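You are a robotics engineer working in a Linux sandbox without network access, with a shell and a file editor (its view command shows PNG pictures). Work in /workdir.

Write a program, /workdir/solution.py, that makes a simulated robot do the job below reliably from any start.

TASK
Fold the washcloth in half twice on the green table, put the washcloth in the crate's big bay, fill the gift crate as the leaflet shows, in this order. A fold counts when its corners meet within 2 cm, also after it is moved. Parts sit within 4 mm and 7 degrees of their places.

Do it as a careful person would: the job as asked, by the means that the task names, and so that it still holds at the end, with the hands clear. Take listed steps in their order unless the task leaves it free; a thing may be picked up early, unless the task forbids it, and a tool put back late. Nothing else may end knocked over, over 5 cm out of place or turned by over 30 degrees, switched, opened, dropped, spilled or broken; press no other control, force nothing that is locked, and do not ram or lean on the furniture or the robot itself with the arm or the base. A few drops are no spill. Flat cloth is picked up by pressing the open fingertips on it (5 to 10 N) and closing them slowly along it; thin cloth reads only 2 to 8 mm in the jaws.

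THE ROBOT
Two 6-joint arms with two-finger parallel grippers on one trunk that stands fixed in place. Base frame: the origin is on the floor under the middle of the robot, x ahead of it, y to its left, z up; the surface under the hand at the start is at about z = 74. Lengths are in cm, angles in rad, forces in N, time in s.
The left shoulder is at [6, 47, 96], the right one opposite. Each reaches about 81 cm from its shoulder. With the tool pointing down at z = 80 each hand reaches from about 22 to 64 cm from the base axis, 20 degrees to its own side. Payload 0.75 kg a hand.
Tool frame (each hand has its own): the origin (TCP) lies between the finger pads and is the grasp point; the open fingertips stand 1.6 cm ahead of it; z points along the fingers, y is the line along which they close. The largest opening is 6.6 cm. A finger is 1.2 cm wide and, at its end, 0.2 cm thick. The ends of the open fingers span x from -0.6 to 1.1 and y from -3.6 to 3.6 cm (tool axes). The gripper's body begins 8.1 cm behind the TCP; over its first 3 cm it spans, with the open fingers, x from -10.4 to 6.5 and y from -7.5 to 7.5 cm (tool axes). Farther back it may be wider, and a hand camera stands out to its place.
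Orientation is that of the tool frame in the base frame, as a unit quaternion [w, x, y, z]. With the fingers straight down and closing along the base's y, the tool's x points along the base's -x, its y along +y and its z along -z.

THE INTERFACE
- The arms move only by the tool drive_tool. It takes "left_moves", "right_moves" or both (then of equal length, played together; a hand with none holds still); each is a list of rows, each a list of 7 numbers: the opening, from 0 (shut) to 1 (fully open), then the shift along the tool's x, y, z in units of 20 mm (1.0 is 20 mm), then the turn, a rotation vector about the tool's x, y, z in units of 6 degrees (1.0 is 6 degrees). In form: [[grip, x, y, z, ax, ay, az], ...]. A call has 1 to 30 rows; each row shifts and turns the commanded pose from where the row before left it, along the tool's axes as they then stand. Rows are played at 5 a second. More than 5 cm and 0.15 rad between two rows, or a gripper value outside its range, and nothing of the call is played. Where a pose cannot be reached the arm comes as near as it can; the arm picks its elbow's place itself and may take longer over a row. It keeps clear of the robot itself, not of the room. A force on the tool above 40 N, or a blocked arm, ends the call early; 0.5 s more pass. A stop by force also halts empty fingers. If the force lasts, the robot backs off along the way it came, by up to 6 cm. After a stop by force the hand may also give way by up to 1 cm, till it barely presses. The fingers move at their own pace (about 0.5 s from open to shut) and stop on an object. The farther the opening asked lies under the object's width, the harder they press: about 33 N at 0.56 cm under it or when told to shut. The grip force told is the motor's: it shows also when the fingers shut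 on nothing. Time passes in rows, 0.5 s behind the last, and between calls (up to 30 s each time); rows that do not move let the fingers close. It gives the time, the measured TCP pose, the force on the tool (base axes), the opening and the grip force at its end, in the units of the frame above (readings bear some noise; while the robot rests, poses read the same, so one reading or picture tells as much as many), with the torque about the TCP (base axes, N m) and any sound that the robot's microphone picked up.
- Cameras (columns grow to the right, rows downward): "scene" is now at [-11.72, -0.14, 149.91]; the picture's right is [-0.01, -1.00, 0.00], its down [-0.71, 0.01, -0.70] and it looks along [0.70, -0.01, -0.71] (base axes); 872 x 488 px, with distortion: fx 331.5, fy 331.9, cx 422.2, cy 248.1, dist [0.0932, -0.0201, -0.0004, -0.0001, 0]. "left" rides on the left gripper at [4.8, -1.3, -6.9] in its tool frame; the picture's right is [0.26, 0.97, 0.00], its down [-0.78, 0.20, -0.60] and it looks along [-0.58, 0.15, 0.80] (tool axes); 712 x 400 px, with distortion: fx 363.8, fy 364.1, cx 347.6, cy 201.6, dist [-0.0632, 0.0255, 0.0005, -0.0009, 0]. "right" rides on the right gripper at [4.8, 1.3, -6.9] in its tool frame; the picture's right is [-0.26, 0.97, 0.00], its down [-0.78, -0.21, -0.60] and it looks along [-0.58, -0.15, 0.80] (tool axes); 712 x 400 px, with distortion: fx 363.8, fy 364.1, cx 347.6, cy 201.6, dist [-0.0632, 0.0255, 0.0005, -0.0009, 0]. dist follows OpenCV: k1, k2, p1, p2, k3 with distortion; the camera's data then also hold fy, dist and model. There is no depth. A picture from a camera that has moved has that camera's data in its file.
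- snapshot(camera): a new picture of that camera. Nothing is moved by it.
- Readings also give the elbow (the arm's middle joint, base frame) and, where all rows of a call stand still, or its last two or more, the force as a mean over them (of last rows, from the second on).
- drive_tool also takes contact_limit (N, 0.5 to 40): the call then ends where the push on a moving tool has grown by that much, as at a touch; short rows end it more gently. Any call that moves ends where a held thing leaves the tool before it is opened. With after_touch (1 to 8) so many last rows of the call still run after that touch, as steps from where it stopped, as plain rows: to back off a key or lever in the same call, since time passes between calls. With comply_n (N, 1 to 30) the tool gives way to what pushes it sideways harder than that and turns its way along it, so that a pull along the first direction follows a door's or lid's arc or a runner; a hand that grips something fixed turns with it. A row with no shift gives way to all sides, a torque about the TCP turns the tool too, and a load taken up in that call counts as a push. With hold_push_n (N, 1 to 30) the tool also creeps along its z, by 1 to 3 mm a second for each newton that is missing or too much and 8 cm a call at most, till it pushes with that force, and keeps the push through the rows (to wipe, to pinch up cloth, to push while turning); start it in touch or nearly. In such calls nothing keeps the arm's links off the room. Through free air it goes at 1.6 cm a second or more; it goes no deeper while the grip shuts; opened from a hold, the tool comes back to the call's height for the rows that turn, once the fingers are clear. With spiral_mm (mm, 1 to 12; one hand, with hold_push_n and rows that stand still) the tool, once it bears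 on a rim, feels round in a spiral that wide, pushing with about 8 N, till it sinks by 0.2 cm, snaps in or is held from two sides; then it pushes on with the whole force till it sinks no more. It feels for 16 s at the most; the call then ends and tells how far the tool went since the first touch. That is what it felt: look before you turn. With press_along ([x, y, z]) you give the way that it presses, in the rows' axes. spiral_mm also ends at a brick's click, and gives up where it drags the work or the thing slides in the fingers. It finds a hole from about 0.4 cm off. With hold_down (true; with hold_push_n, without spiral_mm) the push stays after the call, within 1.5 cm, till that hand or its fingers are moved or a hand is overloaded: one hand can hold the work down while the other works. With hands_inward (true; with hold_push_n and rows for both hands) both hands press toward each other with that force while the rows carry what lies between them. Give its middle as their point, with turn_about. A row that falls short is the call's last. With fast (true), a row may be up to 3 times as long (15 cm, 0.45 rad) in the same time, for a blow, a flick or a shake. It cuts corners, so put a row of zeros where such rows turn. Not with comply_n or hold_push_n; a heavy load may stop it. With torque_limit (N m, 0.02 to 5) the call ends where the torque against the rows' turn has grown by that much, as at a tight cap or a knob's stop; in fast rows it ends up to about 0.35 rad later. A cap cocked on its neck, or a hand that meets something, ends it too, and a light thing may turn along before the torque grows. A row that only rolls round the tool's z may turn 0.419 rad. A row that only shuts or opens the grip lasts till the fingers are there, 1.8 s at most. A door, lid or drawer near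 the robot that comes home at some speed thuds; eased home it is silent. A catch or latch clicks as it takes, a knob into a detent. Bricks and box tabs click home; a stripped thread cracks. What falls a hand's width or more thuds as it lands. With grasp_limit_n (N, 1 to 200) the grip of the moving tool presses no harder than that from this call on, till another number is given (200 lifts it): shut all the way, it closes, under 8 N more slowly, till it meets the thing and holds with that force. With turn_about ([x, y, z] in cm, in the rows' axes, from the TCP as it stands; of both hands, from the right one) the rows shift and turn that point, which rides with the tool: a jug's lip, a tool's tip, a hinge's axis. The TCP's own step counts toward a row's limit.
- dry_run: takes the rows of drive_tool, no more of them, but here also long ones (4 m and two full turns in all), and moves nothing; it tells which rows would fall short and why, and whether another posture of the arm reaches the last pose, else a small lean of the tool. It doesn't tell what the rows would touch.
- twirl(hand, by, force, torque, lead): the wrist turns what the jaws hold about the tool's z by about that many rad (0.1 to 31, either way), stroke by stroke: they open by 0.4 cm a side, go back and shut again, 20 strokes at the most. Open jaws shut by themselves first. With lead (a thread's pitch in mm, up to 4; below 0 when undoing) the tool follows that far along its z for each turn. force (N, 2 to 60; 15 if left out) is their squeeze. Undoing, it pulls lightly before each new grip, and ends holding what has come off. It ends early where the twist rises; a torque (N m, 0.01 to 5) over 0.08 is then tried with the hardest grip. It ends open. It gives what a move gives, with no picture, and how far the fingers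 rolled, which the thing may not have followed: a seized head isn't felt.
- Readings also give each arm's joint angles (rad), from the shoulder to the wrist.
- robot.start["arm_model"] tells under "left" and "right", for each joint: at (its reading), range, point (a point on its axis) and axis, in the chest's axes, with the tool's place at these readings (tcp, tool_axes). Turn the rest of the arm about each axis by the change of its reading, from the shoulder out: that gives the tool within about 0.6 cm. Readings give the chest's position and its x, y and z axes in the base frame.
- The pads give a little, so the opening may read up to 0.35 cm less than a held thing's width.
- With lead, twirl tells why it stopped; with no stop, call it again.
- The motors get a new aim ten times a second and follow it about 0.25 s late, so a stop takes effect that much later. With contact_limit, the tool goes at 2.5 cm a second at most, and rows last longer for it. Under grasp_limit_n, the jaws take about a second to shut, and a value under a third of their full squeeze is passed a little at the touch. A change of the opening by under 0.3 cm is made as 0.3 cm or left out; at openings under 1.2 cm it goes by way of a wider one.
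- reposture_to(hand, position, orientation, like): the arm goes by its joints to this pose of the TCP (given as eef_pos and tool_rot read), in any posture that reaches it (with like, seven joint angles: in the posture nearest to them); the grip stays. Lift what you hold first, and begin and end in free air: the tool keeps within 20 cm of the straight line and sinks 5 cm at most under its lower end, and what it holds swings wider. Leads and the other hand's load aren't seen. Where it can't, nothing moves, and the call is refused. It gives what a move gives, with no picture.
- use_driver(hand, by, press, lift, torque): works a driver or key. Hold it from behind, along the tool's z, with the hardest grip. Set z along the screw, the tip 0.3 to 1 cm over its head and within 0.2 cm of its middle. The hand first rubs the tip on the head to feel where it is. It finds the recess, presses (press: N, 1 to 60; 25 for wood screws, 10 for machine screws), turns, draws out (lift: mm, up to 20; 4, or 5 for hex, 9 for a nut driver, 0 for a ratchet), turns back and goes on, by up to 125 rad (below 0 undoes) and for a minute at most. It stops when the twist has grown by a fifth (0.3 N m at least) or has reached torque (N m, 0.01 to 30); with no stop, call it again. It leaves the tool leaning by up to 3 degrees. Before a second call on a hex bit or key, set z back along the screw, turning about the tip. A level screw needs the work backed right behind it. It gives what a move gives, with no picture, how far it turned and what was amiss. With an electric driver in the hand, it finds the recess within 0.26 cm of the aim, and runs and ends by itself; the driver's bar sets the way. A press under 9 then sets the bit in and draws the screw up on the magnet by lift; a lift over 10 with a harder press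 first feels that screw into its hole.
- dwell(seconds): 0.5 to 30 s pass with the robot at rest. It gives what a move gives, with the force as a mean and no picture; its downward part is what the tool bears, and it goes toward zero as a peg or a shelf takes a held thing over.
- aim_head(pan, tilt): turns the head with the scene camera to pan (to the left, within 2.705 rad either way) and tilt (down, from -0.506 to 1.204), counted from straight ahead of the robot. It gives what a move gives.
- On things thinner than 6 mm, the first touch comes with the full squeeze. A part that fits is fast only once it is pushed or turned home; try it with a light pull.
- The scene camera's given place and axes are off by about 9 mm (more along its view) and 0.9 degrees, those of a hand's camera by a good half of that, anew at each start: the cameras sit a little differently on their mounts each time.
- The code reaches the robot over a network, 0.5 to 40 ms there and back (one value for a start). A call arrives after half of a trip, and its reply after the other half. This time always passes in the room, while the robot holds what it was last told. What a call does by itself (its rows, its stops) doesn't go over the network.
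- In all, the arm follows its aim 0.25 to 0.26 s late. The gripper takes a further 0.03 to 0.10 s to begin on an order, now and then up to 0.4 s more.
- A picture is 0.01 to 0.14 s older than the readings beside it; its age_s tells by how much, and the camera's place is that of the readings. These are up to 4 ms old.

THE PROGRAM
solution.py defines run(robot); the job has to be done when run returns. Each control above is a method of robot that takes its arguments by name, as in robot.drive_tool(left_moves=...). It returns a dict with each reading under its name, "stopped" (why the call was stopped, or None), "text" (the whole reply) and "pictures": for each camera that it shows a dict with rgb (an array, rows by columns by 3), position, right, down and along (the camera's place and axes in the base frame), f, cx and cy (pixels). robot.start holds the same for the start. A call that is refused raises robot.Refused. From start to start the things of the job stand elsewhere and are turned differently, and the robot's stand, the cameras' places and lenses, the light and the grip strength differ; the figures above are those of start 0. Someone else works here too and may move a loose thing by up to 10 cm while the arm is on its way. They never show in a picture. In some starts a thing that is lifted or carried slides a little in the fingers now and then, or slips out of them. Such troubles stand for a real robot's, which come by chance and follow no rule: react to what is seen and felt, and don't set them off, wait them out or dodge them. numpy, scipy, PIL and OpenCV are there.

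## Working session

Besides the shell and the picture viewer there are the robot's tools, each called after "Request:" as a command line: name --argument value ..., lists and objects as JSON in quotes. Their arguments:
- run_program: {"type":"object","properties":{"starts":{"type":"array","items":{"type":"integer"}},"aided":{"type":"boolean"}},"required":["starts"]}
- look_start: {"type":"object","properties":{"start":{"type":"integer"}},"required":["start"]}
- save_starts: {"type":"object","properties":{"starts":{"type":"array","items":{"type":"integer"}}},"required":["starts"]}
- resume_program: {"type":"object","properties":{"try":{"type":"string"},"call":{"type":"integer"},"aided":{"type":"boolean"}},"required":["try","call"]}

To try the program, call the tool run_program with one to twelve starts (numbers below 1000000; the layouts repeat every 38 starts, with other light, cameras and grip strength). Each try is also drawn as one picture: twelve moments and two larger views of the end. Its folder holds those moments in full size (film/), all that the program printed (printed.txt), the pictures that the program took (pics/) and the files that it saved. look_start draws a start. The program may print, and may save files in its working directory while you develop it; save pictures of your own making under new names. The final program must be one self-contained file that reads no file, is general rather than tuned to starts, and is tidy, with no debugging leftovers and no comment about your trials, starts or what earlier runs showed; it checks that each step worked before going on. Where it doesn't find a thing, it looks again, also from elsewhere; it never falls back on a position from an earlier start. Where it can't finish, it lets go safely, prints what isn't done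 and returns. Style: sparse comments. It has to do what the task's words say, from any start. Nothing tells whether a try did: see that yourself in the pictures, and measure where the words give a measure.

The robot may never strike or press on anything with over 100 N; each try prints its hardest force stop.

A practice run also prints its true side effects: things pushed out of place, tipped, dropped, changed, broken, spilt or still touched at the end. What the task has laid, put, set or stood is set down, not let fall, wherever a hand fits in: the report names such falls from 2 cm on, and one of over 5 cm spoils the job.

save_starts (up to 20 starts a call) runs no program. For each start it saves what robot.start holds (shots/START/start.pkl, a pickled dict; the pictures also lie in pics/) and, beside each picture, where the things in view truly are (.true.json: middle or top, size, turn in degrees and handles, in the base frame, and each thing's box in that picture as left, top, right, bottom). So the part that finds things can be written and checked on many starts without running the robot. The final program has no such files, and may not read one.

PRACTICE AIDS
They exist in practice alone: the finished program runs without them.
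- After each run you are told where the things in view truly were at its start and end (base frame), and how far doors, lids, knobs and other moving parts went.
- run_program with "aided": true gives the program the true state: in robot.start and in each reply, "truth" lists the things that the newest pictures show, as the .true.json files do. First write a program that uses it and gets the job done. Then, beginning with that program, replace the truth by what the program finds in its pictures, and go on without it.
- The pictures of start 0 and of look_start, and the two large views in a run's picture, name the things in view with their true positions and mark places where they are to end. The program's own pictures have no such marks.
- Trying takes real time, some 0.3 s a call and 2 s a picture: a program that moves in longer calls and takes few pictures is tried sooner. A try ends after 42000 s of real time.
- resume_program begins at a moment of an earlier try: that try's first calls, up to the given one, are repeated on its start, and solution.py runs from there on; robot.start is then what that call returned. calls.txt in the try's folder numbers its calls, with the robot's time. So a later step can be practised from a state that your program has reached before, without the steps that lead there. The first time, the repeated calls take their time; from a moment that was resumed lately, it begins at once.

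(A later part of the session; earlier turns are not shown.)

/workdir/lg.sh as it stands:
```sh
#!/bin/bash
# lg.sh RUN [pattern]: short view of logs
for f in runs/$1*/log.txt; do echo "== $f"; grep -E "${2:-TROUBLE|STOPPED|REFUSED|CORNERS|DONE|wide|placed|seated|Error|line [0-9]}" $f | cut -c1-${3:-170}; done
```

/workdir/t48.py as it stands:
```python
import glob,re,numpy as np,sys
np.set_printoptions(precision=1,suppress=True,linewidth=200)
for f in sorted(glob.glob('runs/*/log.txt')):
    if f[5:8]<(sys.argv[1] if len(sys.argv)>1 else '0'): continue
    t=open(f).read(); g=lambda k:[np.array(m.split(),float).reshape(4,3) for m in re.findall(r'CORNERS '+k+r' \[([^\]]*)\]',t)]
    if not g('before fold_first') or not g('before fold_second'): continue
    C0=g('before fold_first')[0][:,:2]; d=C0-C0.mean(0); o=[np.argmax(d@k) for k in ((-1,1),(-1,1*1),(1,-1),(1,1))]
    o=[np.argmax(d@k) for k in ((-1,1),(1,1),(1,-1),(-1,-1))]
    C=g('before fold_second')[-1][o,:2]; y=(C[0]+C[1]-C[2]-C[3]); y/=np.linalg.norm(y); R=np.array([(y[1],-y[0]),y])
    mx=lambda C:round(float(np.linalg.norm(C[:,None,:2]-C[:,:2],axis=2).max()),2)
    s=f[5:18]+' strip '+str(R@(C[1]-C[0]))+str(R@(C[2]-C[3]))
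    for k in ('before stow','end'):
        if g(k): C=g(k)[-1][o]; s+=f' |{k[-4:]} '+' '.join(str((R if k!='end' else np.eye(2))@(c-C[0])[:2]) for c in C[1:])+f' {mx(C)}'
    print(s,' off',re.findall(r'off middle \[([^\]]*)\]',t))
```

Request:
run_program --starts '[119,125,135,80]' --aided true

```text
start 119: the program ran to its end; ended at 124 s after 88 calls; force stops 0; side effects: none; picture: runs/075_start119/film.png
truly, at the start (base frame, cm): washcloth middle [46.5, 0.1, 74.4], its own corners [[31.6, 14.8, 74.3], [31.6, -14.6, 74.3], [60.8, -14.4, 74.4], [61.4, 14.6, 74.3]], 99% lying open; green table top [65.5, -8.0, 74.0], turned -90.0 degrees; crate's big bay top [38.3, -28.3, 74.6], turned -90.0 degrees; long divider middle [40.1, 31.7, 76.5], turned -64.0 degrees; short divider middle [34.6, 32.6, 76.5], turned -64.0 degrees; short divider middle [30.6, 30.7, 76.5], turned -64.0 degrees; gift card middle [37.2, 22.3, 77.2], turned -64.0 degrees; bath oil bottle middle [67.8, -32.3, 78.9], turned -82.0 degrees; bath foam bottle middle [69.7, -42.9, 78.9], turned 36.0 degrees; bath salt jar middle [53.9, -19.5, 77.7], turned -65.0 degrees; body scrub jar middle [54.1, -43.2, 77.7], turned 61.0 degrees; body butter jar middle [64.9, -18.2, 77.2], turned -180.0 degrees; clay mask jar middle [53.9, -28.8, 77.2], turned -22.0 degrees; gift crate middle [38.0, -35.0, 76.6], turned -90.0 degrees; divider rack middle [36.0, 29.8, 74.7], turned -64.0 degrees
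truly, at the end (base frame, cm): washcloth middle [40.1, -26.0, 75.9], its own corners [[46.4, -19.4, 75.0], [46.7, -19.6, 77.3], [47.0, -18.8, 77.1], [47.3, -18.8, 75.7]], 24% lying open; green table top [65.5, -8.0, 74.0], turned -90.0 degrees; crate's big bay top [38.3, -28.3, 74.6], turned -90.0 degrees; long divider middle [40.1, 31.7, 76.5], turned -64.0 degrees; short divider middle [34.6, 32.6, 76.5], turned -64.0 degrees; short divider middle [30.6, 30.7, 76.5], turned -64.0 degrees; gift card middle [37.2, 22.3, 77.2], turned -64.0 degrees; bath oil bottle middle [67.8, -32.3, 78.9], turned -82.0 degrees; bath foam bottle middle [69.7, -42.9, 78.9], turned 36.0 degrees; bath salt jar middle [53.9, -19.5, 77.7], turned -65.0 degrees; body scrub jar middle [54.1, -43.2, 77.7], turned 61.0 degrees; body butter jar middle [64.9, -18.2, 77.2], turned -180.0 degrees; clay mask jar middle [53.9, -28.8, 77.2], turned -22.0 degrees; gift crate middle [38.0, -35.0, 76.6], turned -90.0 degrees; divider rack middle [36.0, 29.8, 74.7], turned -64.0 degrees

start 125: the program ran to its end; ended at 133 s after 88 calls; force stops 0; side effects: none; picture: runs/075_start125/film.png
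truly, at the start (base frame, cm): washcloth middle [46.0, 6.9, 74.4], its own corners [[30.8, 21.3, 74.3], [31.4, -8.1, 74.3], [60.7, -7.3, 74.4], [60.6, 21.7, 74.3]], 99% lying open; green table top [65.5, -3.0, 74.0], turned -90.0 degrees; crate's big bay top [38.3, -23.3, 74.6], turned -90.0 degrees; long divider middle [35.2, 32.0, 76.5], turned -90.0 degrees; short divider middle [30.7, 35.2, 76.5], turned -90.0 degrees; short divider middle [26.2, 35.2, 76.5], turned -90.0 degrees; gift card middle [28.5, 24.8, 77.2], turned -90.0 degrees; bath oil bottle middle [74.8, -46.2, 78.9], turned -163.0 degrees; bath foam bottle middle [54.2, -16.1, 78.9], turned -13.0 degrees; bath salt jar middle [71.3, -34.8, 77.7], turned -109.0 degrees; body scrub jar middle [55.1, -47.7, 77.7], turned -110.0 degrees; body butter jar middle [64.4, -18.0, 77.2], turned -11.0 degrees; clay mask jar middle [57.1, -38.5, 77.2], turned -167.0 degrees; gift crate middle [38.0, -30.0, 76.6], turned -90.0 degrees; divider rack middle [30.7, 32.0, 74.7], turned -90.0 degrees
truly, at the end (base frame, cm): washcloth middle [40.5, -20.7, 76.2], its own corners [[47.4, -13.8, 77.0], [46.3, -15.0, 78.2], [46.0, -13.9, 78.5], [46.9, -14.1, 77.5]], 24% lying open; green table top [65.5, -3.0, 74.0], turned -90.0 degrees; crate's big bay top [38.3, -23.3, 74.6], turned -90.0 degrees; long divider middle [35.2, 32.0, 76.5], turned -90.0 degrees; short divider middle [30.7, 35.2, 76.5], turned -90.0 degrees; short divider middle [26.2, 35.2, 76.5], turned -90.0 degrees; gift card middle [28.5, 24.8, 77.2], turned -90.0 degrees; bath oil bottle middle [74.8, -46.2, 78.9], turned -163.0 degrees; bath foam bottle middle [54.2, -16.1, 78.9], turned -13.0 degrees; bath salt jar middle [71.3, -34.8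, 77.7], turned -109.0 degrees; body scrub jar middle [55.1, -47.7, 77.7], turned -110.0 degrees; body butter jar middle [64.4, -18.0, 77.2], turned -11.0 degrees; clay mask jar middle [57.1, -38.5, 77.2], turned -167.0 degrees; divider rack middle [30.7, 32.0, 74.7], turned -90.0 degrees; gift crate middle [38.0, -30.0, 76.6], turned -90.0 degrees

start 135: the program ran to its end; ended at 132 s after 85 calls; force stops 0; side effects: none; picture: runs/075_start135/film.png
truly, at the start (base frame, cm): washcloth middle [51.9, 6.9, 74.4], its own corners [[37.6, 22.2, 74.3], [36.4, -7.2, 74.3], [65.7, -8.2, 74.4], [67.4, 20.7, 74.3]], 99% lying open; green table top [65.5, -3.0, 74.0], turned -90.0 degrees; crate's big bay top [38.3, -23.3, 74.6], turned -90.0 degrees; long divider middle [39.1, 37.0, 76.5], turned -64.0 degrees; short divider middle [33.6, 37.9, 76.5], turned -64.0 degrees; short divider middle [29.6, 35.9, 76.5], turned -64.0 degrees; gift card middle [36.3, 27.6, 77.2], turned -64.0 degrees; bath oil bottle middle [71.6, -35.2, 78.9], turned -99.0 degrees; bath foam bottle middle [65.4, -22.9, 78.9], turned 82.0 degrees; bath salt jar middle [57.4, -34.5, 77.7], turned -71.0 degrees; body scrub jar middle [58.3, -45.8, 77.7], turned -144.0 degrees; body butter jar middle [62.3, -13.2, 77.2], turned -163.0 degrees; clay mask jar middle [69.1, -49.1, 77.2], turned -63.0 degrees; lane divider middle [61.0, -80.5, 76.9], turned -90.0 degrees; lane divider middle [61.0, -85.5, 76.9], turned -90.0 degrees; lane divider middle [61.0, -90.5, 76.9], turned -90.0 degrees
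truly, at the end (base frame, cm): washcloth middle [39.8, -20.6, 76.1], its own corners [[46.3, -13.8, 75.8], [46.4, -14.8, 77.3], [47.2, -13.9, 77.0], [47.3, -13.9, 76.3]], 23% lying open; green table top [65.5, -3.0, 74.0], turned -90.0 degrees; crate's big bay top [38.3, -23.3, 74.6], turned -90.0 degrees; long divider middle [39.1, 37.0, 76.5], turned -64.0 degrees; short divider middle [33.6, 37.9, 76.5], turned -64.0 degrees; short divider middle [29.6, 35.9, 76.5], turned -64.0 degrees; gift card middle [36.3, 27.6, 77.2], turned -64.0 degrees; bath oil bottle middle [71.6, -35.2, 78.9], turned -99.0 degrees; bath foam bottle middle [65.4, -22.9, 78.9], turned 82.0 degrees; bath salt jar middle [57.4, -34.5, 77.7], turned -71.0 degrees; body scrub jar middle [58.3, -45.8, 77.7], turned -144.0 degrees; body butter jar middle [62.3, -13.2, 77.2], turned -163.0 degrees; clay mask jar middle [69.1, -49.1, 77.2], turned -63.0 degrees; divider rack middle [35.1, 35.0, 74.7], turned -64.0 degrees; gift crate middle [38.0, -30.0, 76.6], turned -90.0 degrees

start 80: the program ran to its end; ended at 130 s after 90 calls; force stops 0; side effects: none; picture: runs/075_start80/film.png
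truly, at the start (base frame, cm): washcloth middle [50.5, -4.2, 74.4], its own corners [[34.8, 9.6, 74.3], [36.4, -19.7, 74.3], [65.6, -18.0, 74.4], [64.6, 11.0, 74.3]], 99% lying open; green table top [65.5, -13.0, 74.0], turned -90.0 degrees; crate's big bay top [38.3, -33.3, 74.6], turned -90.0 degrees; long divider middle [44.8, 26.4, 76.5], turned -66.0 degrees; short divider middle [39.3, 27.5, 76.5], turned -66.0 degrees; short divider middle [35.2, 25.6, 76.5], turned -66.0 degrees; gift card middle [41.6, 17.1, 77.2], turned -66.0 degrees; bath oil bottle middle [69.8, -46.2, 78.9], turned -117.0 degrees; bath foam bottle middle [53.4, -24.4, 78.9], turned -78.0 degrees; bath salt jar middle [74.1, -35.8, 77.7], turned 129.0 degrees; body scrub jar middle [54.3, -49.1, 77.7], turned -89.0 degrees; body butter jar middle [64.6, -26.0, 77.2], turned -66.0 degrees; clay mask jar middle [62.9, -36.8, 77.2], turned -95.0 degrees; divider rack middle [40.7, 24.6, 74.7], turned -66.0 degrees; gift crate middle [38.0, -40.0, 76.6], turned -90.0 degrees
truly, at the end (base frame, cm): washcloth middle [40.7, -31.3, 75.9], its own corners [[47.5, -23.9, 75.0], [47.0, -25.3, 76.8], [46.8, -23.8, 76.1], [47.6, -23.9, 75.5]], 25% lying open; green table top [65.5, -13.0, 74.0], turned -90.0 degrees; crate's big bay top [38.3, -33.3, 74.6], turned -90.0 degrees; long divider middle [44.8, 26.4, 76.5], turned -66.0 degrees; short divider middle [39.3, 27.5, 76.5], turned -66.0 degrees; short divider middle [35.2, 25.6, 76.5], turned -66.0 degrees; gift card middle [41.6, 17.1, 77.2], turned -66.0 degrees; bath oil bottle middle [69.8, -46.2, 78.9], turned -117.0 degrees; bath foam bottle middle [53.4, -24.4, 78.9], turned -78.0 degrees; bath salt jar middle [74.1, -35.8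, 77.7], turned 129.0 degrees; body scrub jar middle [54.3, -49.1, 77.7], turned -89.0 degrees; body butter jar middle [64.6, -26.0, 77.2], turned -66.0 degrees; clay mask jar middle [62.9, -36.8, 77.2], turned -95.0 degrees; gift crate middle [38.0, -40.0, 76.6], turned -90.0 degrees; divider rack middle [40.7, 24.6, 74.7], turned -66.0 degrees
```

```bash
cd /workdir; python3 t48.py 075; ./lg.sh 075 'REL|crease|trailing|TROUB|STOP|REFUS|Error' 150
```

```text
075_start119/ strip [1.2 1.1][0.7 1.1] |stow [1. 1.] [1. 1.] [ 0.5 -0.2] 1.42 |end [0.9 0.6] [0.6 0.6] [ 0.3 -0.2] 1.08  off ['0.23 0.38']
075_start125/ strip [0.4 1.1][0.4 1.4] |stow [0.4 1.2] [-0.4  1.4] [-0.8 -0.1] 1.72 |end [-0.5 -0.3] [-1.4 -0.1] [-1.1 -1.2] 1.63  off ['-0.13  0.2 ']
075_start135/ strip [1.2 1.2][0.8 1.2] |stow [1.2 1.1] [1.  1.2] [0.2 0.1] 1.63 |end [ 1.  -0.1] [ 0.9 -0.1] [ 0.1 -1. ] 1.27  off ['0.22 0.42']
075_start80/l strip [1.2 0.8][0.5 1.2] |stow [1.2 0.8] [0.1 1.5] [ 0.3 -0.4] 1.92 |end [0.1 0. ] [-0.7  0.1] [-0.5 -1.4] 1.52  off ['0.38 0.09']
== runs/075_start119/log.txt
055 crease high -0.69 15.33
057 crease high -0.24 15.33
060 crease low -0.08 0.12
062 crease low 0.66 0.90
064 crease last 0.79 16.18
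082 trailing [ 7.86 29.12  1.3 ] 19.63
084 REL held [ 8.37 15.3   1.  ] top [-0.1 -0.3  2.2] 3rd [0.5 0.6 2.1] 2nd [0.9 0.6 0.7] xy 1.35 3d 2.24 w 1.07
088 REL end [ 8.37 15.3   1.  ] top [ 0.3 -0.2  2.3] 3rd [0.6 0.6 2.1] 2nd [0.9 0.6 0.7] xy 1.08 3d 2.33 w 6.37
== runs/075_start125/log.txt
057 crease high -0.23 15.30
060 crease low nan 0.05
062 crease low nan 0.75
064 crease last nan 16.25
082 trailing [ 7.77 29.01  1.3 ] 20.12
084 REL held [ 9.12 16.72  3.  ] top [-1.59 -1.11  1.3 ] 3rd [-1.4  -0.11  1.5 ] 2nd [-0.5 -0.3  0.5] xy 1.94 3d 2.34 w 1.12
088 REL end [ 9.12 16.72  3.  ] top [-1.09 -1.21  1.2 ] 3rd [-1.4  -0.11  1.5 ] 2nd [-0.5 -0.3  0.5] xy 1.63 3d 2.05 w 6.37
== runs/075_start135/log.txt
052 crease high -0.65 15.22
054 crease high -0.38 15.23
057 crease low -0.06 0.21
059 crease last 0.19 15.44
079 trailing [ 7.73 28.65  1.3 ] 19.73
081 REL held [ 8.26 15.99  1.8 ] top [-0.6 -1.1  1.5] 3rd [ 0.8 -0.1  1.2] 2nd [ 1.  -0.2  0.5] xy 1.84 3d 2.09 w 1.00
085 REL end [ 8.26 15.99  1.8 ] top [ 0.1 -1.   1.5] 3rd [ 0.9 -0.1  1.2] 2nd [ 1.  -0.1  0.5] xy 1.27 3d 1.81 w 6.40
== runs/075_start80/log.txt
032 REFUSED reposture_to it found no way there; nothing moved
033 REFUSED reposture_to it found no way there; nothing moved
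056 crease high -0.64 15.15
058 crease high -0.38 15.15
061 crease low -0.23 0.12
063 crease low 0.55 0.90
065 crease last 0.90 16.13
084 trailing [ 7.87 30.13  1.3 ] 20.87
086 REL held [ 9.16 15.64  1.  ] top [-0.62 -1.49  1.8 ] 3rd [-0.7   0.11  1.1 ] 2nd [0.  0.  0.5] xy 1.62 3d 2.42 w 1.06
090 REL end [ 9.16 15.64  1.  ] top [-0.52 -1.39  1.8 ] 3rd [-0.7   0.11  1.1 ] 2nd [ 0.1 -0.   0.5] xy 1.52 3d 2.33 w 6.36
```

```bash
cd /workdir && ls && cat build.sh && wc -l src/*.py
```

```text
__pycache__
build.sh
build0.sh
cl.py
cl2.py
dev.py
ed.py
full.py
hp.py
kin.py
kit.py
lab2.py
lg.sh
lib0.py
m1.py
m10.py
m11.py
m12.py
m13.py
m14.py
m15.py
m16.py
m17.py
m18.py
m19.py
m2.py
m20.py
m21.py
m22.py
m23.py
m24.py
m25.py
m26.py
m27.py
m28.py
m29.py
m3.py
m30.py
m31.py
m32.py
m33.py
m34.py
m35.py
m4.py
m5.py
m6.py
m7.py
m8.py
m9.py
m_cal.py
m_fr.py
mk.sh
mk3.sh
off.py
pics
pics.py
pinchlab.py
rect.py
res.sh
runs
sheet.py
shots
solution.py
spy.py
src
start0
t1.py
t10.py
t11.py
t12.py
t13.py
t14.py
t15.py
t16.py
t17.py
t18.py
t19.py
t2.py
t20.py
t21.py
t22.py
t23.py
t24.py
t25.py
t26.py
t27.py
t28.py
t29.py
t3.py
t30.py
t31.py
t32.py
t33.py
t34.py
t35.py
t36.py
t37.py
t38.py
t39.py
t4.py
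t40.py
t41.py
t42.py
t43.py
t44.py
t45.py
t46.py
t47.py
t48.py
t49.py
t5.py
t50.py
t51.py
t6.py
t7.py
t8.py
t9.py
tmp
truth.py
#!/bin/bash
# build.sh [extra files...]: concatenates src/*.py (and dev mains) into solution.py
python3 - "$@" <<'PY'
import sys,glob,re
parts=[]
for f in sorted(glob.glob('src/[a-z]_*.py'))+sys.argv[1:]:
    t=''.join(l for l in open(f) if not l.startswith('from src.'))
    parts.append(t.strip('\n'))
open('solution.py','w').write('\n\n\n'.join(parts)+'\n')
PY
python3 -m py_compile solution.py && wc -l solution.py
   71 src/a_base.py
  321 src/b_vision.py
  291 src/c_robot.py
  311 src/d_world.py
  181 src/e_setup.py
  343 src/f_cloth.py
  225 src/g_plates.py
  258 src/h_jars.py
   50 src/i_job.py
 2051 total
```

```bash
cd /workdir
mkdir -p tmp/src_ctx12 && cp src/*.py tmp/src_ctx12/ && cat src/a_base.py src/c_robot.py src/i_job.py
```

```text
from itertools import product

import numpy as np
import cv2
from scipy.spatial import cKDTree
from scipy.spatial.transform import Rotation
from scipy.stats import theilslopes

TABLE = 74.0
DOWN = np.diag([-1.0, 1.0, -1.0])
SIDE = {"left": 1.0, "right": -1.0}
X, Y, Z = np.eye(3)


def vec(*v):
    return np.array(v, float)


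def unit(v):
    return v / (np.linalg.norm(v, axis=-1, keepdims=True) + 1e-12)


def rexp(v):
    return cv2.Rodrigues(np.asarray(v, float))[0]


def rlog(R):
    return Rotation.from_matrix(R).as_rotvec()


def rx(deg):
    return rexp(X * np.radians(deg))


def ry(deg):
    return rexp(Y * np.radians(deg))


def rz(deg):
    return rexp(Z * np.radians(deg))


def pose(p=(0, 0, 0), R=np.eye(3)):
    T = np.eye(4)
    T[:3, :3], T[:3, 3] = R, p
    return T


def inv(T):
    return pose(-T[:3, :3].T @ T[:3, 3], T[:3, :3].T)


def apply(T, P):
    return np.asarray(P, float) @ T[:3, :3].T + T[:3, 3]


def twist(v):
    return pose(v[:3], rexp(v[3:]))


def untwist(T):
    return np.r_[T[:3, 3], rlog(T[:3, :3])]


def shifted(T, d):
    return pose(T[:3, 3] + d, T[:3, :3])


def blend(A, B, t):
    R = A[:3, :3] @ rexp(t * rlog(A[:3, :3].T @ B[:3, :3]))
    return pose(A[:3, 3] + t * (B[:3, 3] - A[:3, 3]), R)
from src.b_vision import *


# Arms

LOW = vec(-3.054, -1.815, 0.035, -3.054, -1.833, -3.054)
HIGH = vec(3.054, 1.222, 3.107, 3.054, 2.199, 3.054)
EASY_LOW = vec(-1.7, -1.3, 0.5, -2.6, 0.3, -2.93)
EASY_HIGH = vec(1.7, 1.15, 2.8, 2.6, 2.12, 2.93)
UPPER, FORE, HAND = vec(5.955, 0, 30), 30.0, 19.97
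OPEN = 6.6
FINGER_LINES = (((0.877, 0.244, 1.45), (1.62, 1.802, -2.2)), ((0.3, -0.016, 1.516), (-0.3, -0.013, 1.494)),
                ((-0.139, -0.005, 1.45), (-1.956, 0.496, -3.6)))
FINGER_HULLS = (
    [(0.85, -0.02, 1.55), (0.85, 0.25, 1.55), (-0.2, -0.02, 1.55), (-0.2, 0.25, 1.55), (1.7, 1.95, -2.5),
     (1.9, 0.45, -3.6), (1.9, 2.3, -3.6), (-2.6, 0.6, -5.4), (-2.6, 2.3, -5.4)],
    [(x, y, z) for y in (0.45, 2.55) for x, z in ((1.9, -3.6), (2.6, -4.35), (2.9, -5.2), (2.7, -6.2), (-2.6, -6.2))])


def prism(outline, half, step=1.2):
    """Points round an outline in x and z, drawn out to either side in y."""
    corners = np.array(outline, float)
    rim = np.vstack([np.linspace(a, b, int(np.linalg.norm(b - a) / step) + 1, endpoint=False)
                     for a, b in zip(corners, np.roll(corners, -1, 0))])
    return np.array([(x, y, z) for x, z in rim for y in np.linspace(-half, half, int(2 * half / step) + 2)])


FINGER = np.array([(x, y, z) for z in np.linspace(1.6, -8, 17)
                   for x in np.linspace(np.interp(-z, (-1.6, 3.6, 5), (-0.4, -2.4, -2.8)),
                                        np.interp(-z, (-1.6, 2.4, 3.6), (0.9, 1.9, 2.9)), 4)
                   for y in np.linspace(np.interp(-z, (0, 3.6), (0, 0.4)), np.interp(-z, (-1.6, 3.6), (0.27, 2.5)), 4)])
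PALM = (prism([(-2.7, -8.1), (2.8, -8.1), (2.8, -10.7), (-2.7, -10.7)], 7.5),
        prism([(2.8, -8.3), (4.3, -7.6), (5.3, -6.8), (6.6, -8.2), (5.5, -9.4), (2.8, -9.2)], 2.2),
        prism([(-3.2, -11), (-6.2, -11.4), (-10.4, -9.7), (-11.4, -12), (-7.3, -14), (-3.2, -14)], 2.3))


class Trouble(Exception):
    pass


class Slip(Trouble):
    pass


def shoulder(name):
    return vec(6, 47 * SIDE[name], 96)


def links(name, q):
    s = -SIDE[name]
    T = pose(shoulder(name), rexp(Z * s * q[0]))
    out = [T]
    for p, turn in ((0 * Z, Y * q[1]), (UPPER, Y * q[2]), (FORE * Z, Z * s * q[3]), (0 * Z, Y * q[4]),
                    (HAND * Z, Z * s * q[5])):
        T = T @ pose(p, rexp(turn))
        out.append(T)
    return out


def forward(name, q):
    return links(name, q)[-1]


def inverse(name, T):
    s = -SIDE[name]
    w = T[:3, 3] - HAND * T[:3, 2] - shoulder(name)
    upper, bend = np.linalg.norm(UPPER), np.arctan2(UPPER[0], UPPER[2])
    c = (w @ w - upper ** 2 - FORE ** 2) / (2 * upper * FORE)
    elbow = np.arccos(np.clip(c, -1, 1))
    lean = np.arctan2(np.hypot(w[0], w[1]), w[2]) - np.arctan2(FORE * np.sin(elbow), upper + FORE * np.cos(elbow))
    pan = np.arctan2(w[1], w[0])
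    W = (rexp(Z * pan) @ rexp(Y * (lean + elbow))).T @ T[:3, :3]
    return vec(s * pan, lean - bend, elbow + bend, s * np.arctan2(W[1, 2], W[0, 2]),
               np.arccos(np.clip(W[2, 2], -1, 1)), s * np.arctan2(W[2, 1], -W[2, 0]))


def slopes(f, n, h=1e-4):
    """Twist of the pose f(x), in its own frame, for each part of x near 0."""
    back = inv(f(np.zeros(n)))
    return np.array([untwist(back @ f(h * e)) for e in np.eye(n)]).T / h


class Arm:
    """An arm whose poses are true ones: the readings' errors, once estimated, are taken out."""

    def __init__(self, name):
        self.name, self.side = name, SIDE[name]
        self.error = np.zeros(18)
        along, right = unit(vec(-0.577, 0.153 * self.side, 0.802)), unit(vec(0.256 * self.side, 0.967, 0))
        down = unit(np.cross(along, right))
        self.mount = pose((4.76, -1.26 * self.side, -7.0), np.c_[np.cross(down, along), down, along])
        self.way, self.trim = np.zeros(6), np.zeros(6)
        self.opening = OPEN
        self.travel, self.load = np.zeros(6), np.zeros((0, 3))
        self.q = self.aim = self.command = self.width = self.force = None
        self.lost = True

    def read(self, reply):
        q = np.delete(np.array(reply[self.name + "_joint angles"], float), 2)
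        T = forward(self.name, q)
        J = T[:3, :3] @ slopes(lambda d: forward(self.name, q + d), 6)[:3]
        self.q = q + J.T @ np.linalg.solve(J @ J.T + 100 * np.eye(3), reply[self.name + "_eef_pos"] - T[:3, 3])
        self.width = reply[self.name + "_grip_width"]
        self.force = np.array(reply[self.name + "_wrist_force"], float)

    def base(self, error):
        return pose(shoulder(self.name)) @ twist(error[:6]) @ pose(-shoulder(self.name))

    def tool(self, q=None, error=None):
        error = self.error if error is None else error
        return self.base(error) @ forward(self.name, (self.q if q is None else q) + error[6:12] + error[12:])

    def camera(self):
        return self.tool() @ self.mount

    def target(self):
        return self.tool(self.aim)

    def joints(self, T):
        return inverse(self.name, inv(self.base(self.error)) @ T) - self.error[6:12] - self.error[12:]

    def reaches(self, T, spare=0.0):
        q = self.joints(T)
        return bool((q > EASY_LOW + spare).all() and (q < EASY_HIGH - spare).all())

    def stretch(self, q):
        return np.linalg.norm((links(self.name, q)[3][:3, 3] - shoulder(self.name))[:2])

    def order(self, q):
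        """The pose to command so that the joints, with their sag and friction, come to q."""
        reach = self.stretch(q)
        sag = vec(0, -0.45 * reach, -5.5, 0, -3, 0)
        friction = vec(1.6, 0.8 + 0.23 * reach, 5.3, 2.6, 3.5, 2.0)
        self.way = np.where(np.abs(q - self.aim) > 7e-4, np.sign(q - self.aim), self.way)
        self.travel += np.abs(q - self.aim)
        self.aim = q
        return forward(self.name, np.clip(q + (sag + friction * self.way) / 1000 + self.trim, LOW + 0.02, HIGH - 0.02))

    def line(self, *poses, start=None, step=3.0, turn=0.1):
        """Joint angles, a row apart, along straight lines through the poses."""
        start = self.aim if start is None else start
        path, A = [], self.tool(start)
        for B in poses:
            d = untwist(inv(A) @ B)
            n = int(max(np.linalg.norm(d[:3]) / step, np.linalg.norm(d[3:]) / turn)) + 1
            path += [self.joints(blend(A, B, (i + 1) / n)) for i in range(n)]
            A = B
        steps = np.abs(np.diff([start, *path], axis=0))
        if steps.max() > 0.6 or np.min(path, 0)[2] < 0.25 or (np.abs(np.array(path)[:, [3, 5]]) > 3.03).any():
            raise Trouble(f"the {self.name} arm cannot follow a path")
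        return path

    def swing(self, goal, start=None, step=3.0, turn=0.1):
        """Joint angles, a row apart, as the joints turn evenly to those of goal."""
        start = self.aim if start is None else start
        T = [self.tool(start + (goal - start) * t) for t in np.linspace(0, 1, 7)]
        d = np.array([untwist(inv(a) @ b) for a, b in zip(T, T[1:])])
        n = int(6 * max(np.linalg.norm(d[:, :3], axis=1).max() / step, np.linalg.norm(d[:, 3:], axis=1).max() / turn))
        return [start + (goal - start) * t for t in np.linspace(0, 1, n + 2)[1:]]

    def eased(self, path):
        """Far out, the shoulder stalls unless it rises slowly."""
        rows = []
        for a, b in zip([self.aim, *path], path):
            n = int(max(0, a[1] - b[1]) / np.interp(self.stretch(a), (48, 53, 56), (0.15, 0.04, 0.018))) + 1
            rows += list(np.linspace(a, b, n + 1)[1:])
        return rows

    def finger_points(self, points, width=None):
        half = Y * (self.width if width is None else width) / 2
        return [(np.array(points, float) + half) * (1, s, 1) for s in (-1, 1)]

    def hull(self, q, width=None):
        """Points of the hand and forearm, each with a radius, in the base frame."""
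        frames = [self.base(self.error) @ T for T in links(self.name, q + self.error[6:12] + self.error[12:])]
        P = apply(frames[5], np.vstack([*self.finger_points(FINGER, self.opening if width is None else width),
                                        *PALM, self.load]))
        wrist = frames[3][:3, 3]
        spine = np.vstack([np.linspace(apply(frames[5], -13 * Z), wrist, 3), np.linspace(wrist, frames[2][:3, 3], 9)])
        return np.vstack([P, spine]), np.r_[np.zeros(len(P)), 3.5, 4.0, np.full(len(spine) - 2, 4.5)]

    def mask_fingers(self, view):
        for hull in FINGER_HULLS:
            for P in self.finger_points(hull):
                C = apply(inv(self.mount), P)
                C[:, 2] = np.maximum(C[:, 2], 0.3)
                view.cover((C[:, None] + np.linspace(0, 1, 9)[:, None, None, None] * (C[None] - C[:, None])).reshape(-1, 3))

    def mask_arm(self, view, camera):
        """Leaves this arm out of another camera's picture."""
        frames = [inv(camera) @ self.base(self.error) @ T for T in links(self.name, self.q + self.error[6:12])]
        for P in (*self.finger_points(FINGER), *PALM):
            view.cover(apply(frames[5], P))
        joints = [apply(frames[5], -12 * Z), *(frames[i][:3, 3] for i in (3, 2, 1))]
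        ball = 4.5 * unit(np.array(list(product((-1, 0, 1), repeat=3)), float))
        for a, b in zip(joints, joints[1:]):
            view.cover((np.linspace(a, b, 6)[:, None] + ball).reshape(-1, 3))

    def fit_mount(self, view):
        """Finds how the camera sits on the hand from the outline of the open fingers."""
        view.free[:] = True
        P, D, step = [], [], []
        for (a, b), n, sign in zip(np.array(FINGER_LINES), (30, 8, 30), (-1, 1, 1)):
            for s, p in zip((-1, 1), self.finger_points(a + np.linspace(0.03, 1, n)[:, None] * (b - a))):
                P.append(p)
                D.append(np.tile(unit(b - a) * (1, s, 1), (n, 1)))
                step.append(np.full((n, 3), 60.0 * s * sign))
        edges = np.vstack(P), np.vstack(D), np.vstack(step), np.ones(sum(map(len, P)))
        J = slopes(lambda d: inv(self.mount @ twist(d)), 6)
        cov = J @ np.diag(vec(0.4, 0.4, 0.65, 0.006, 0.006, 0.006) ** 2) @ J.T
        nominal = inv(self.mount)
        fits = [fit_edges(view, M, edges, cov) for M in search_edges(view, nominal, edges, cov)]
        M, _, share = max(fits, key=lambda fit: fit[2])
        if share > 0.7:
            self.mount = inv(fit_edges(view, M, edges, cov, (2, 1.5, 1), nominal)[0])
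        return share > 0.7


class Body:
    """Moves both arms."""

    def __init__(self, robot):
        self.robot = robot
        self.left, self.right = self.arms = Arm("left"), Arm("right")
        for arm in self.arms:
            arm.read(robot.start)
            arm.aim, arm.command = arm.q, forward(arm.name, arm.q)

    def note(self, *words):
        pass

    def call(self, control, **arguments):
        reply = getattr(self.robot, control)(**arguments)
        for arm in self.arms:
            arm.read(reply)
        return reply

    def anchor(self, arm):
        """Rows are relative; a move by the joints sets the commanded pose anew. Failing that, it is estimated."""
        arm.aim, arm.trim = arm.q, np.zeros(6)
        T = arm.command = arm.order(arm.q)
        x, y, z, w = Rotation.from_matrix(T[:3, :3]).as_quat().tolist()
        try:
            self.call("reposture_to", hand=arm.name, position=T[:3, 3].tolist(), orientation=[w, x, y, z])
        except self.robot.Refused:
            arm.lost = True
        else:
            arm.lost = False

    def play(self, paths, openings=None, **options):
        """Plays joint paths of one or both arms together. Gives why it stopped early, or None."""
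        count = max(map(len, paths.values()))
        for first in range(0, count, 30):
            moves = {}
            for arm, path in paths.items():
                rows = moves[arm.name + "_moves"] = []
                for i in range(first, min(first + 30, count)):
                    if openings and arm in openings:
                        arm.opening = openings[arm][min(i, len(openings[arm]) - 1)]
                    T = arm.order(path[min(i, len(path) - 1)])
                    d = untwist(inv(arm.command) @ T)
                    d /= max(1, np.linalg.norm(d[:3]) / 4.9, np.linalg.norm(d[3:]) / 0.148)
                    arm.command = arm.command @ twist(d)
                    rows.append(np.r_[np.clip(arm.opening / OPEN, 0, 1), d[:3] / 2, d[3:] / np.radians(6)].tolist())
            stopped = self.call("drive_tool", **moves, **options)["stopped"]
            for arm in paths:
                if stopped or np.abs(arm.q - arm.aim).max() > 0.15:
                    arm.aim, arm.command, arm.lost = arm.q, forward(arm.name, arm.q), True
                    stopped = stopped or "fell short"
            if stopped:
                return stopped
        return None

    def go(self, arm, *poses, step=3.0, turn=0.1):
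        return self.play({arm: arm.line(*poses, step=step, turn=turn)})

    def settle(self, goals, within=0.1, tries=4):
        """In free air, trims the commands until the tools rest at their goals."""
        for _ in range(tries):
            paths = {}
            for arm, T in goals.items():
                miss = untwist(inv(arm.tool()) @ T)
                if np.linalg.norm(miss[:3]) + 8 * np.linalg.norm(miss[3:]) > within:
                    arm.trim = np.clip(arm.trim + np.clip(arm.aim - arm.q, -0.02, 0.02), -0.04, 0.04)
                    arm.aim = arm.q
                    paths[arm] = arm.line(T)
            if not paths or self.play(paths):
                return

    def grip(self, arm, opening, rows=2, **options):
        return self.play({arm: [arm.aim] * rows}, {arm: [opening]}, **options)
from src.h_jars import *


# The job

class Job(Packing):
    def steps(self):
        plates = [(name, self.pack_plate, index) for index, name in enumerate(
            ("the long divider", "the first short divider", "the second short divider", "the gift card"))]
        jars = [(f"the {paint} jar", self.pack_jar, paint) for paint in JARS]
        return [("finding things", self.prepare), ("the washcloth", self.pack_cloth), *plates[:3], *jars, plates[3],
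                ("clearing the hands", self.park)]

    def set_down(self, arm):
        """Lowers what a hand holds onto the nearest free spot of the table."""
        world, T = self.world, arm.target()
        if world.holder is arm and arm.width > 0.04:
            low = shifted(T, Z * (TABLE - apply(T, arm.load)[:, 2].min()))
            shifts = (table_spots(world.front + 6, 64, -45, 45, 3) - low[:3, 3]) * (1, 1, 0)
            poses = (shifted(low, d) for d in shifts[np.argsort(np.linalg.norm(shifts, axis=1))])
            goal = next((U for U in poses if self.fits(arm, [U, shifted(U, 4 * Z)], OPEN, least=1.5)), None)
            if goal is not None:
                self.travel({arm: shifted(goal, 4 * Z)})
            self.body.play({arm: arm.line(low if goal is None else goal, step=0.5)}, contact_limit=15)

    def open_hand(self, arm):
        if self.world.holder is arm:
            self.world.drop()
        if arm.opening == 0:
            self.body.grip(arm, min(OPEN, arm.width + 1.2))
            self.body.go(arm, arm.target() @ pose(-7 * Z), step=1.8)

    def let_go(self):
        for arm, action in product(self.arms, (self.set_down, self.open_hand, self.park)):
            try:
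                action(arm)
            except (Trouble, self.body.robot.Refused):
                continue


def run(robot):
    job = Job(robot)
    steps = job.steps()
    for done, (_, step, *arguments) in enumerate(steps):
        try:
            step(*arguments)
        except (Trouble, robot.Refused) as trouble:
            job.let_go()
            print(f"Stopped: {trouble}. Not done: {', '.join(name for name, *_ in steps[done:])}.")
            return
```

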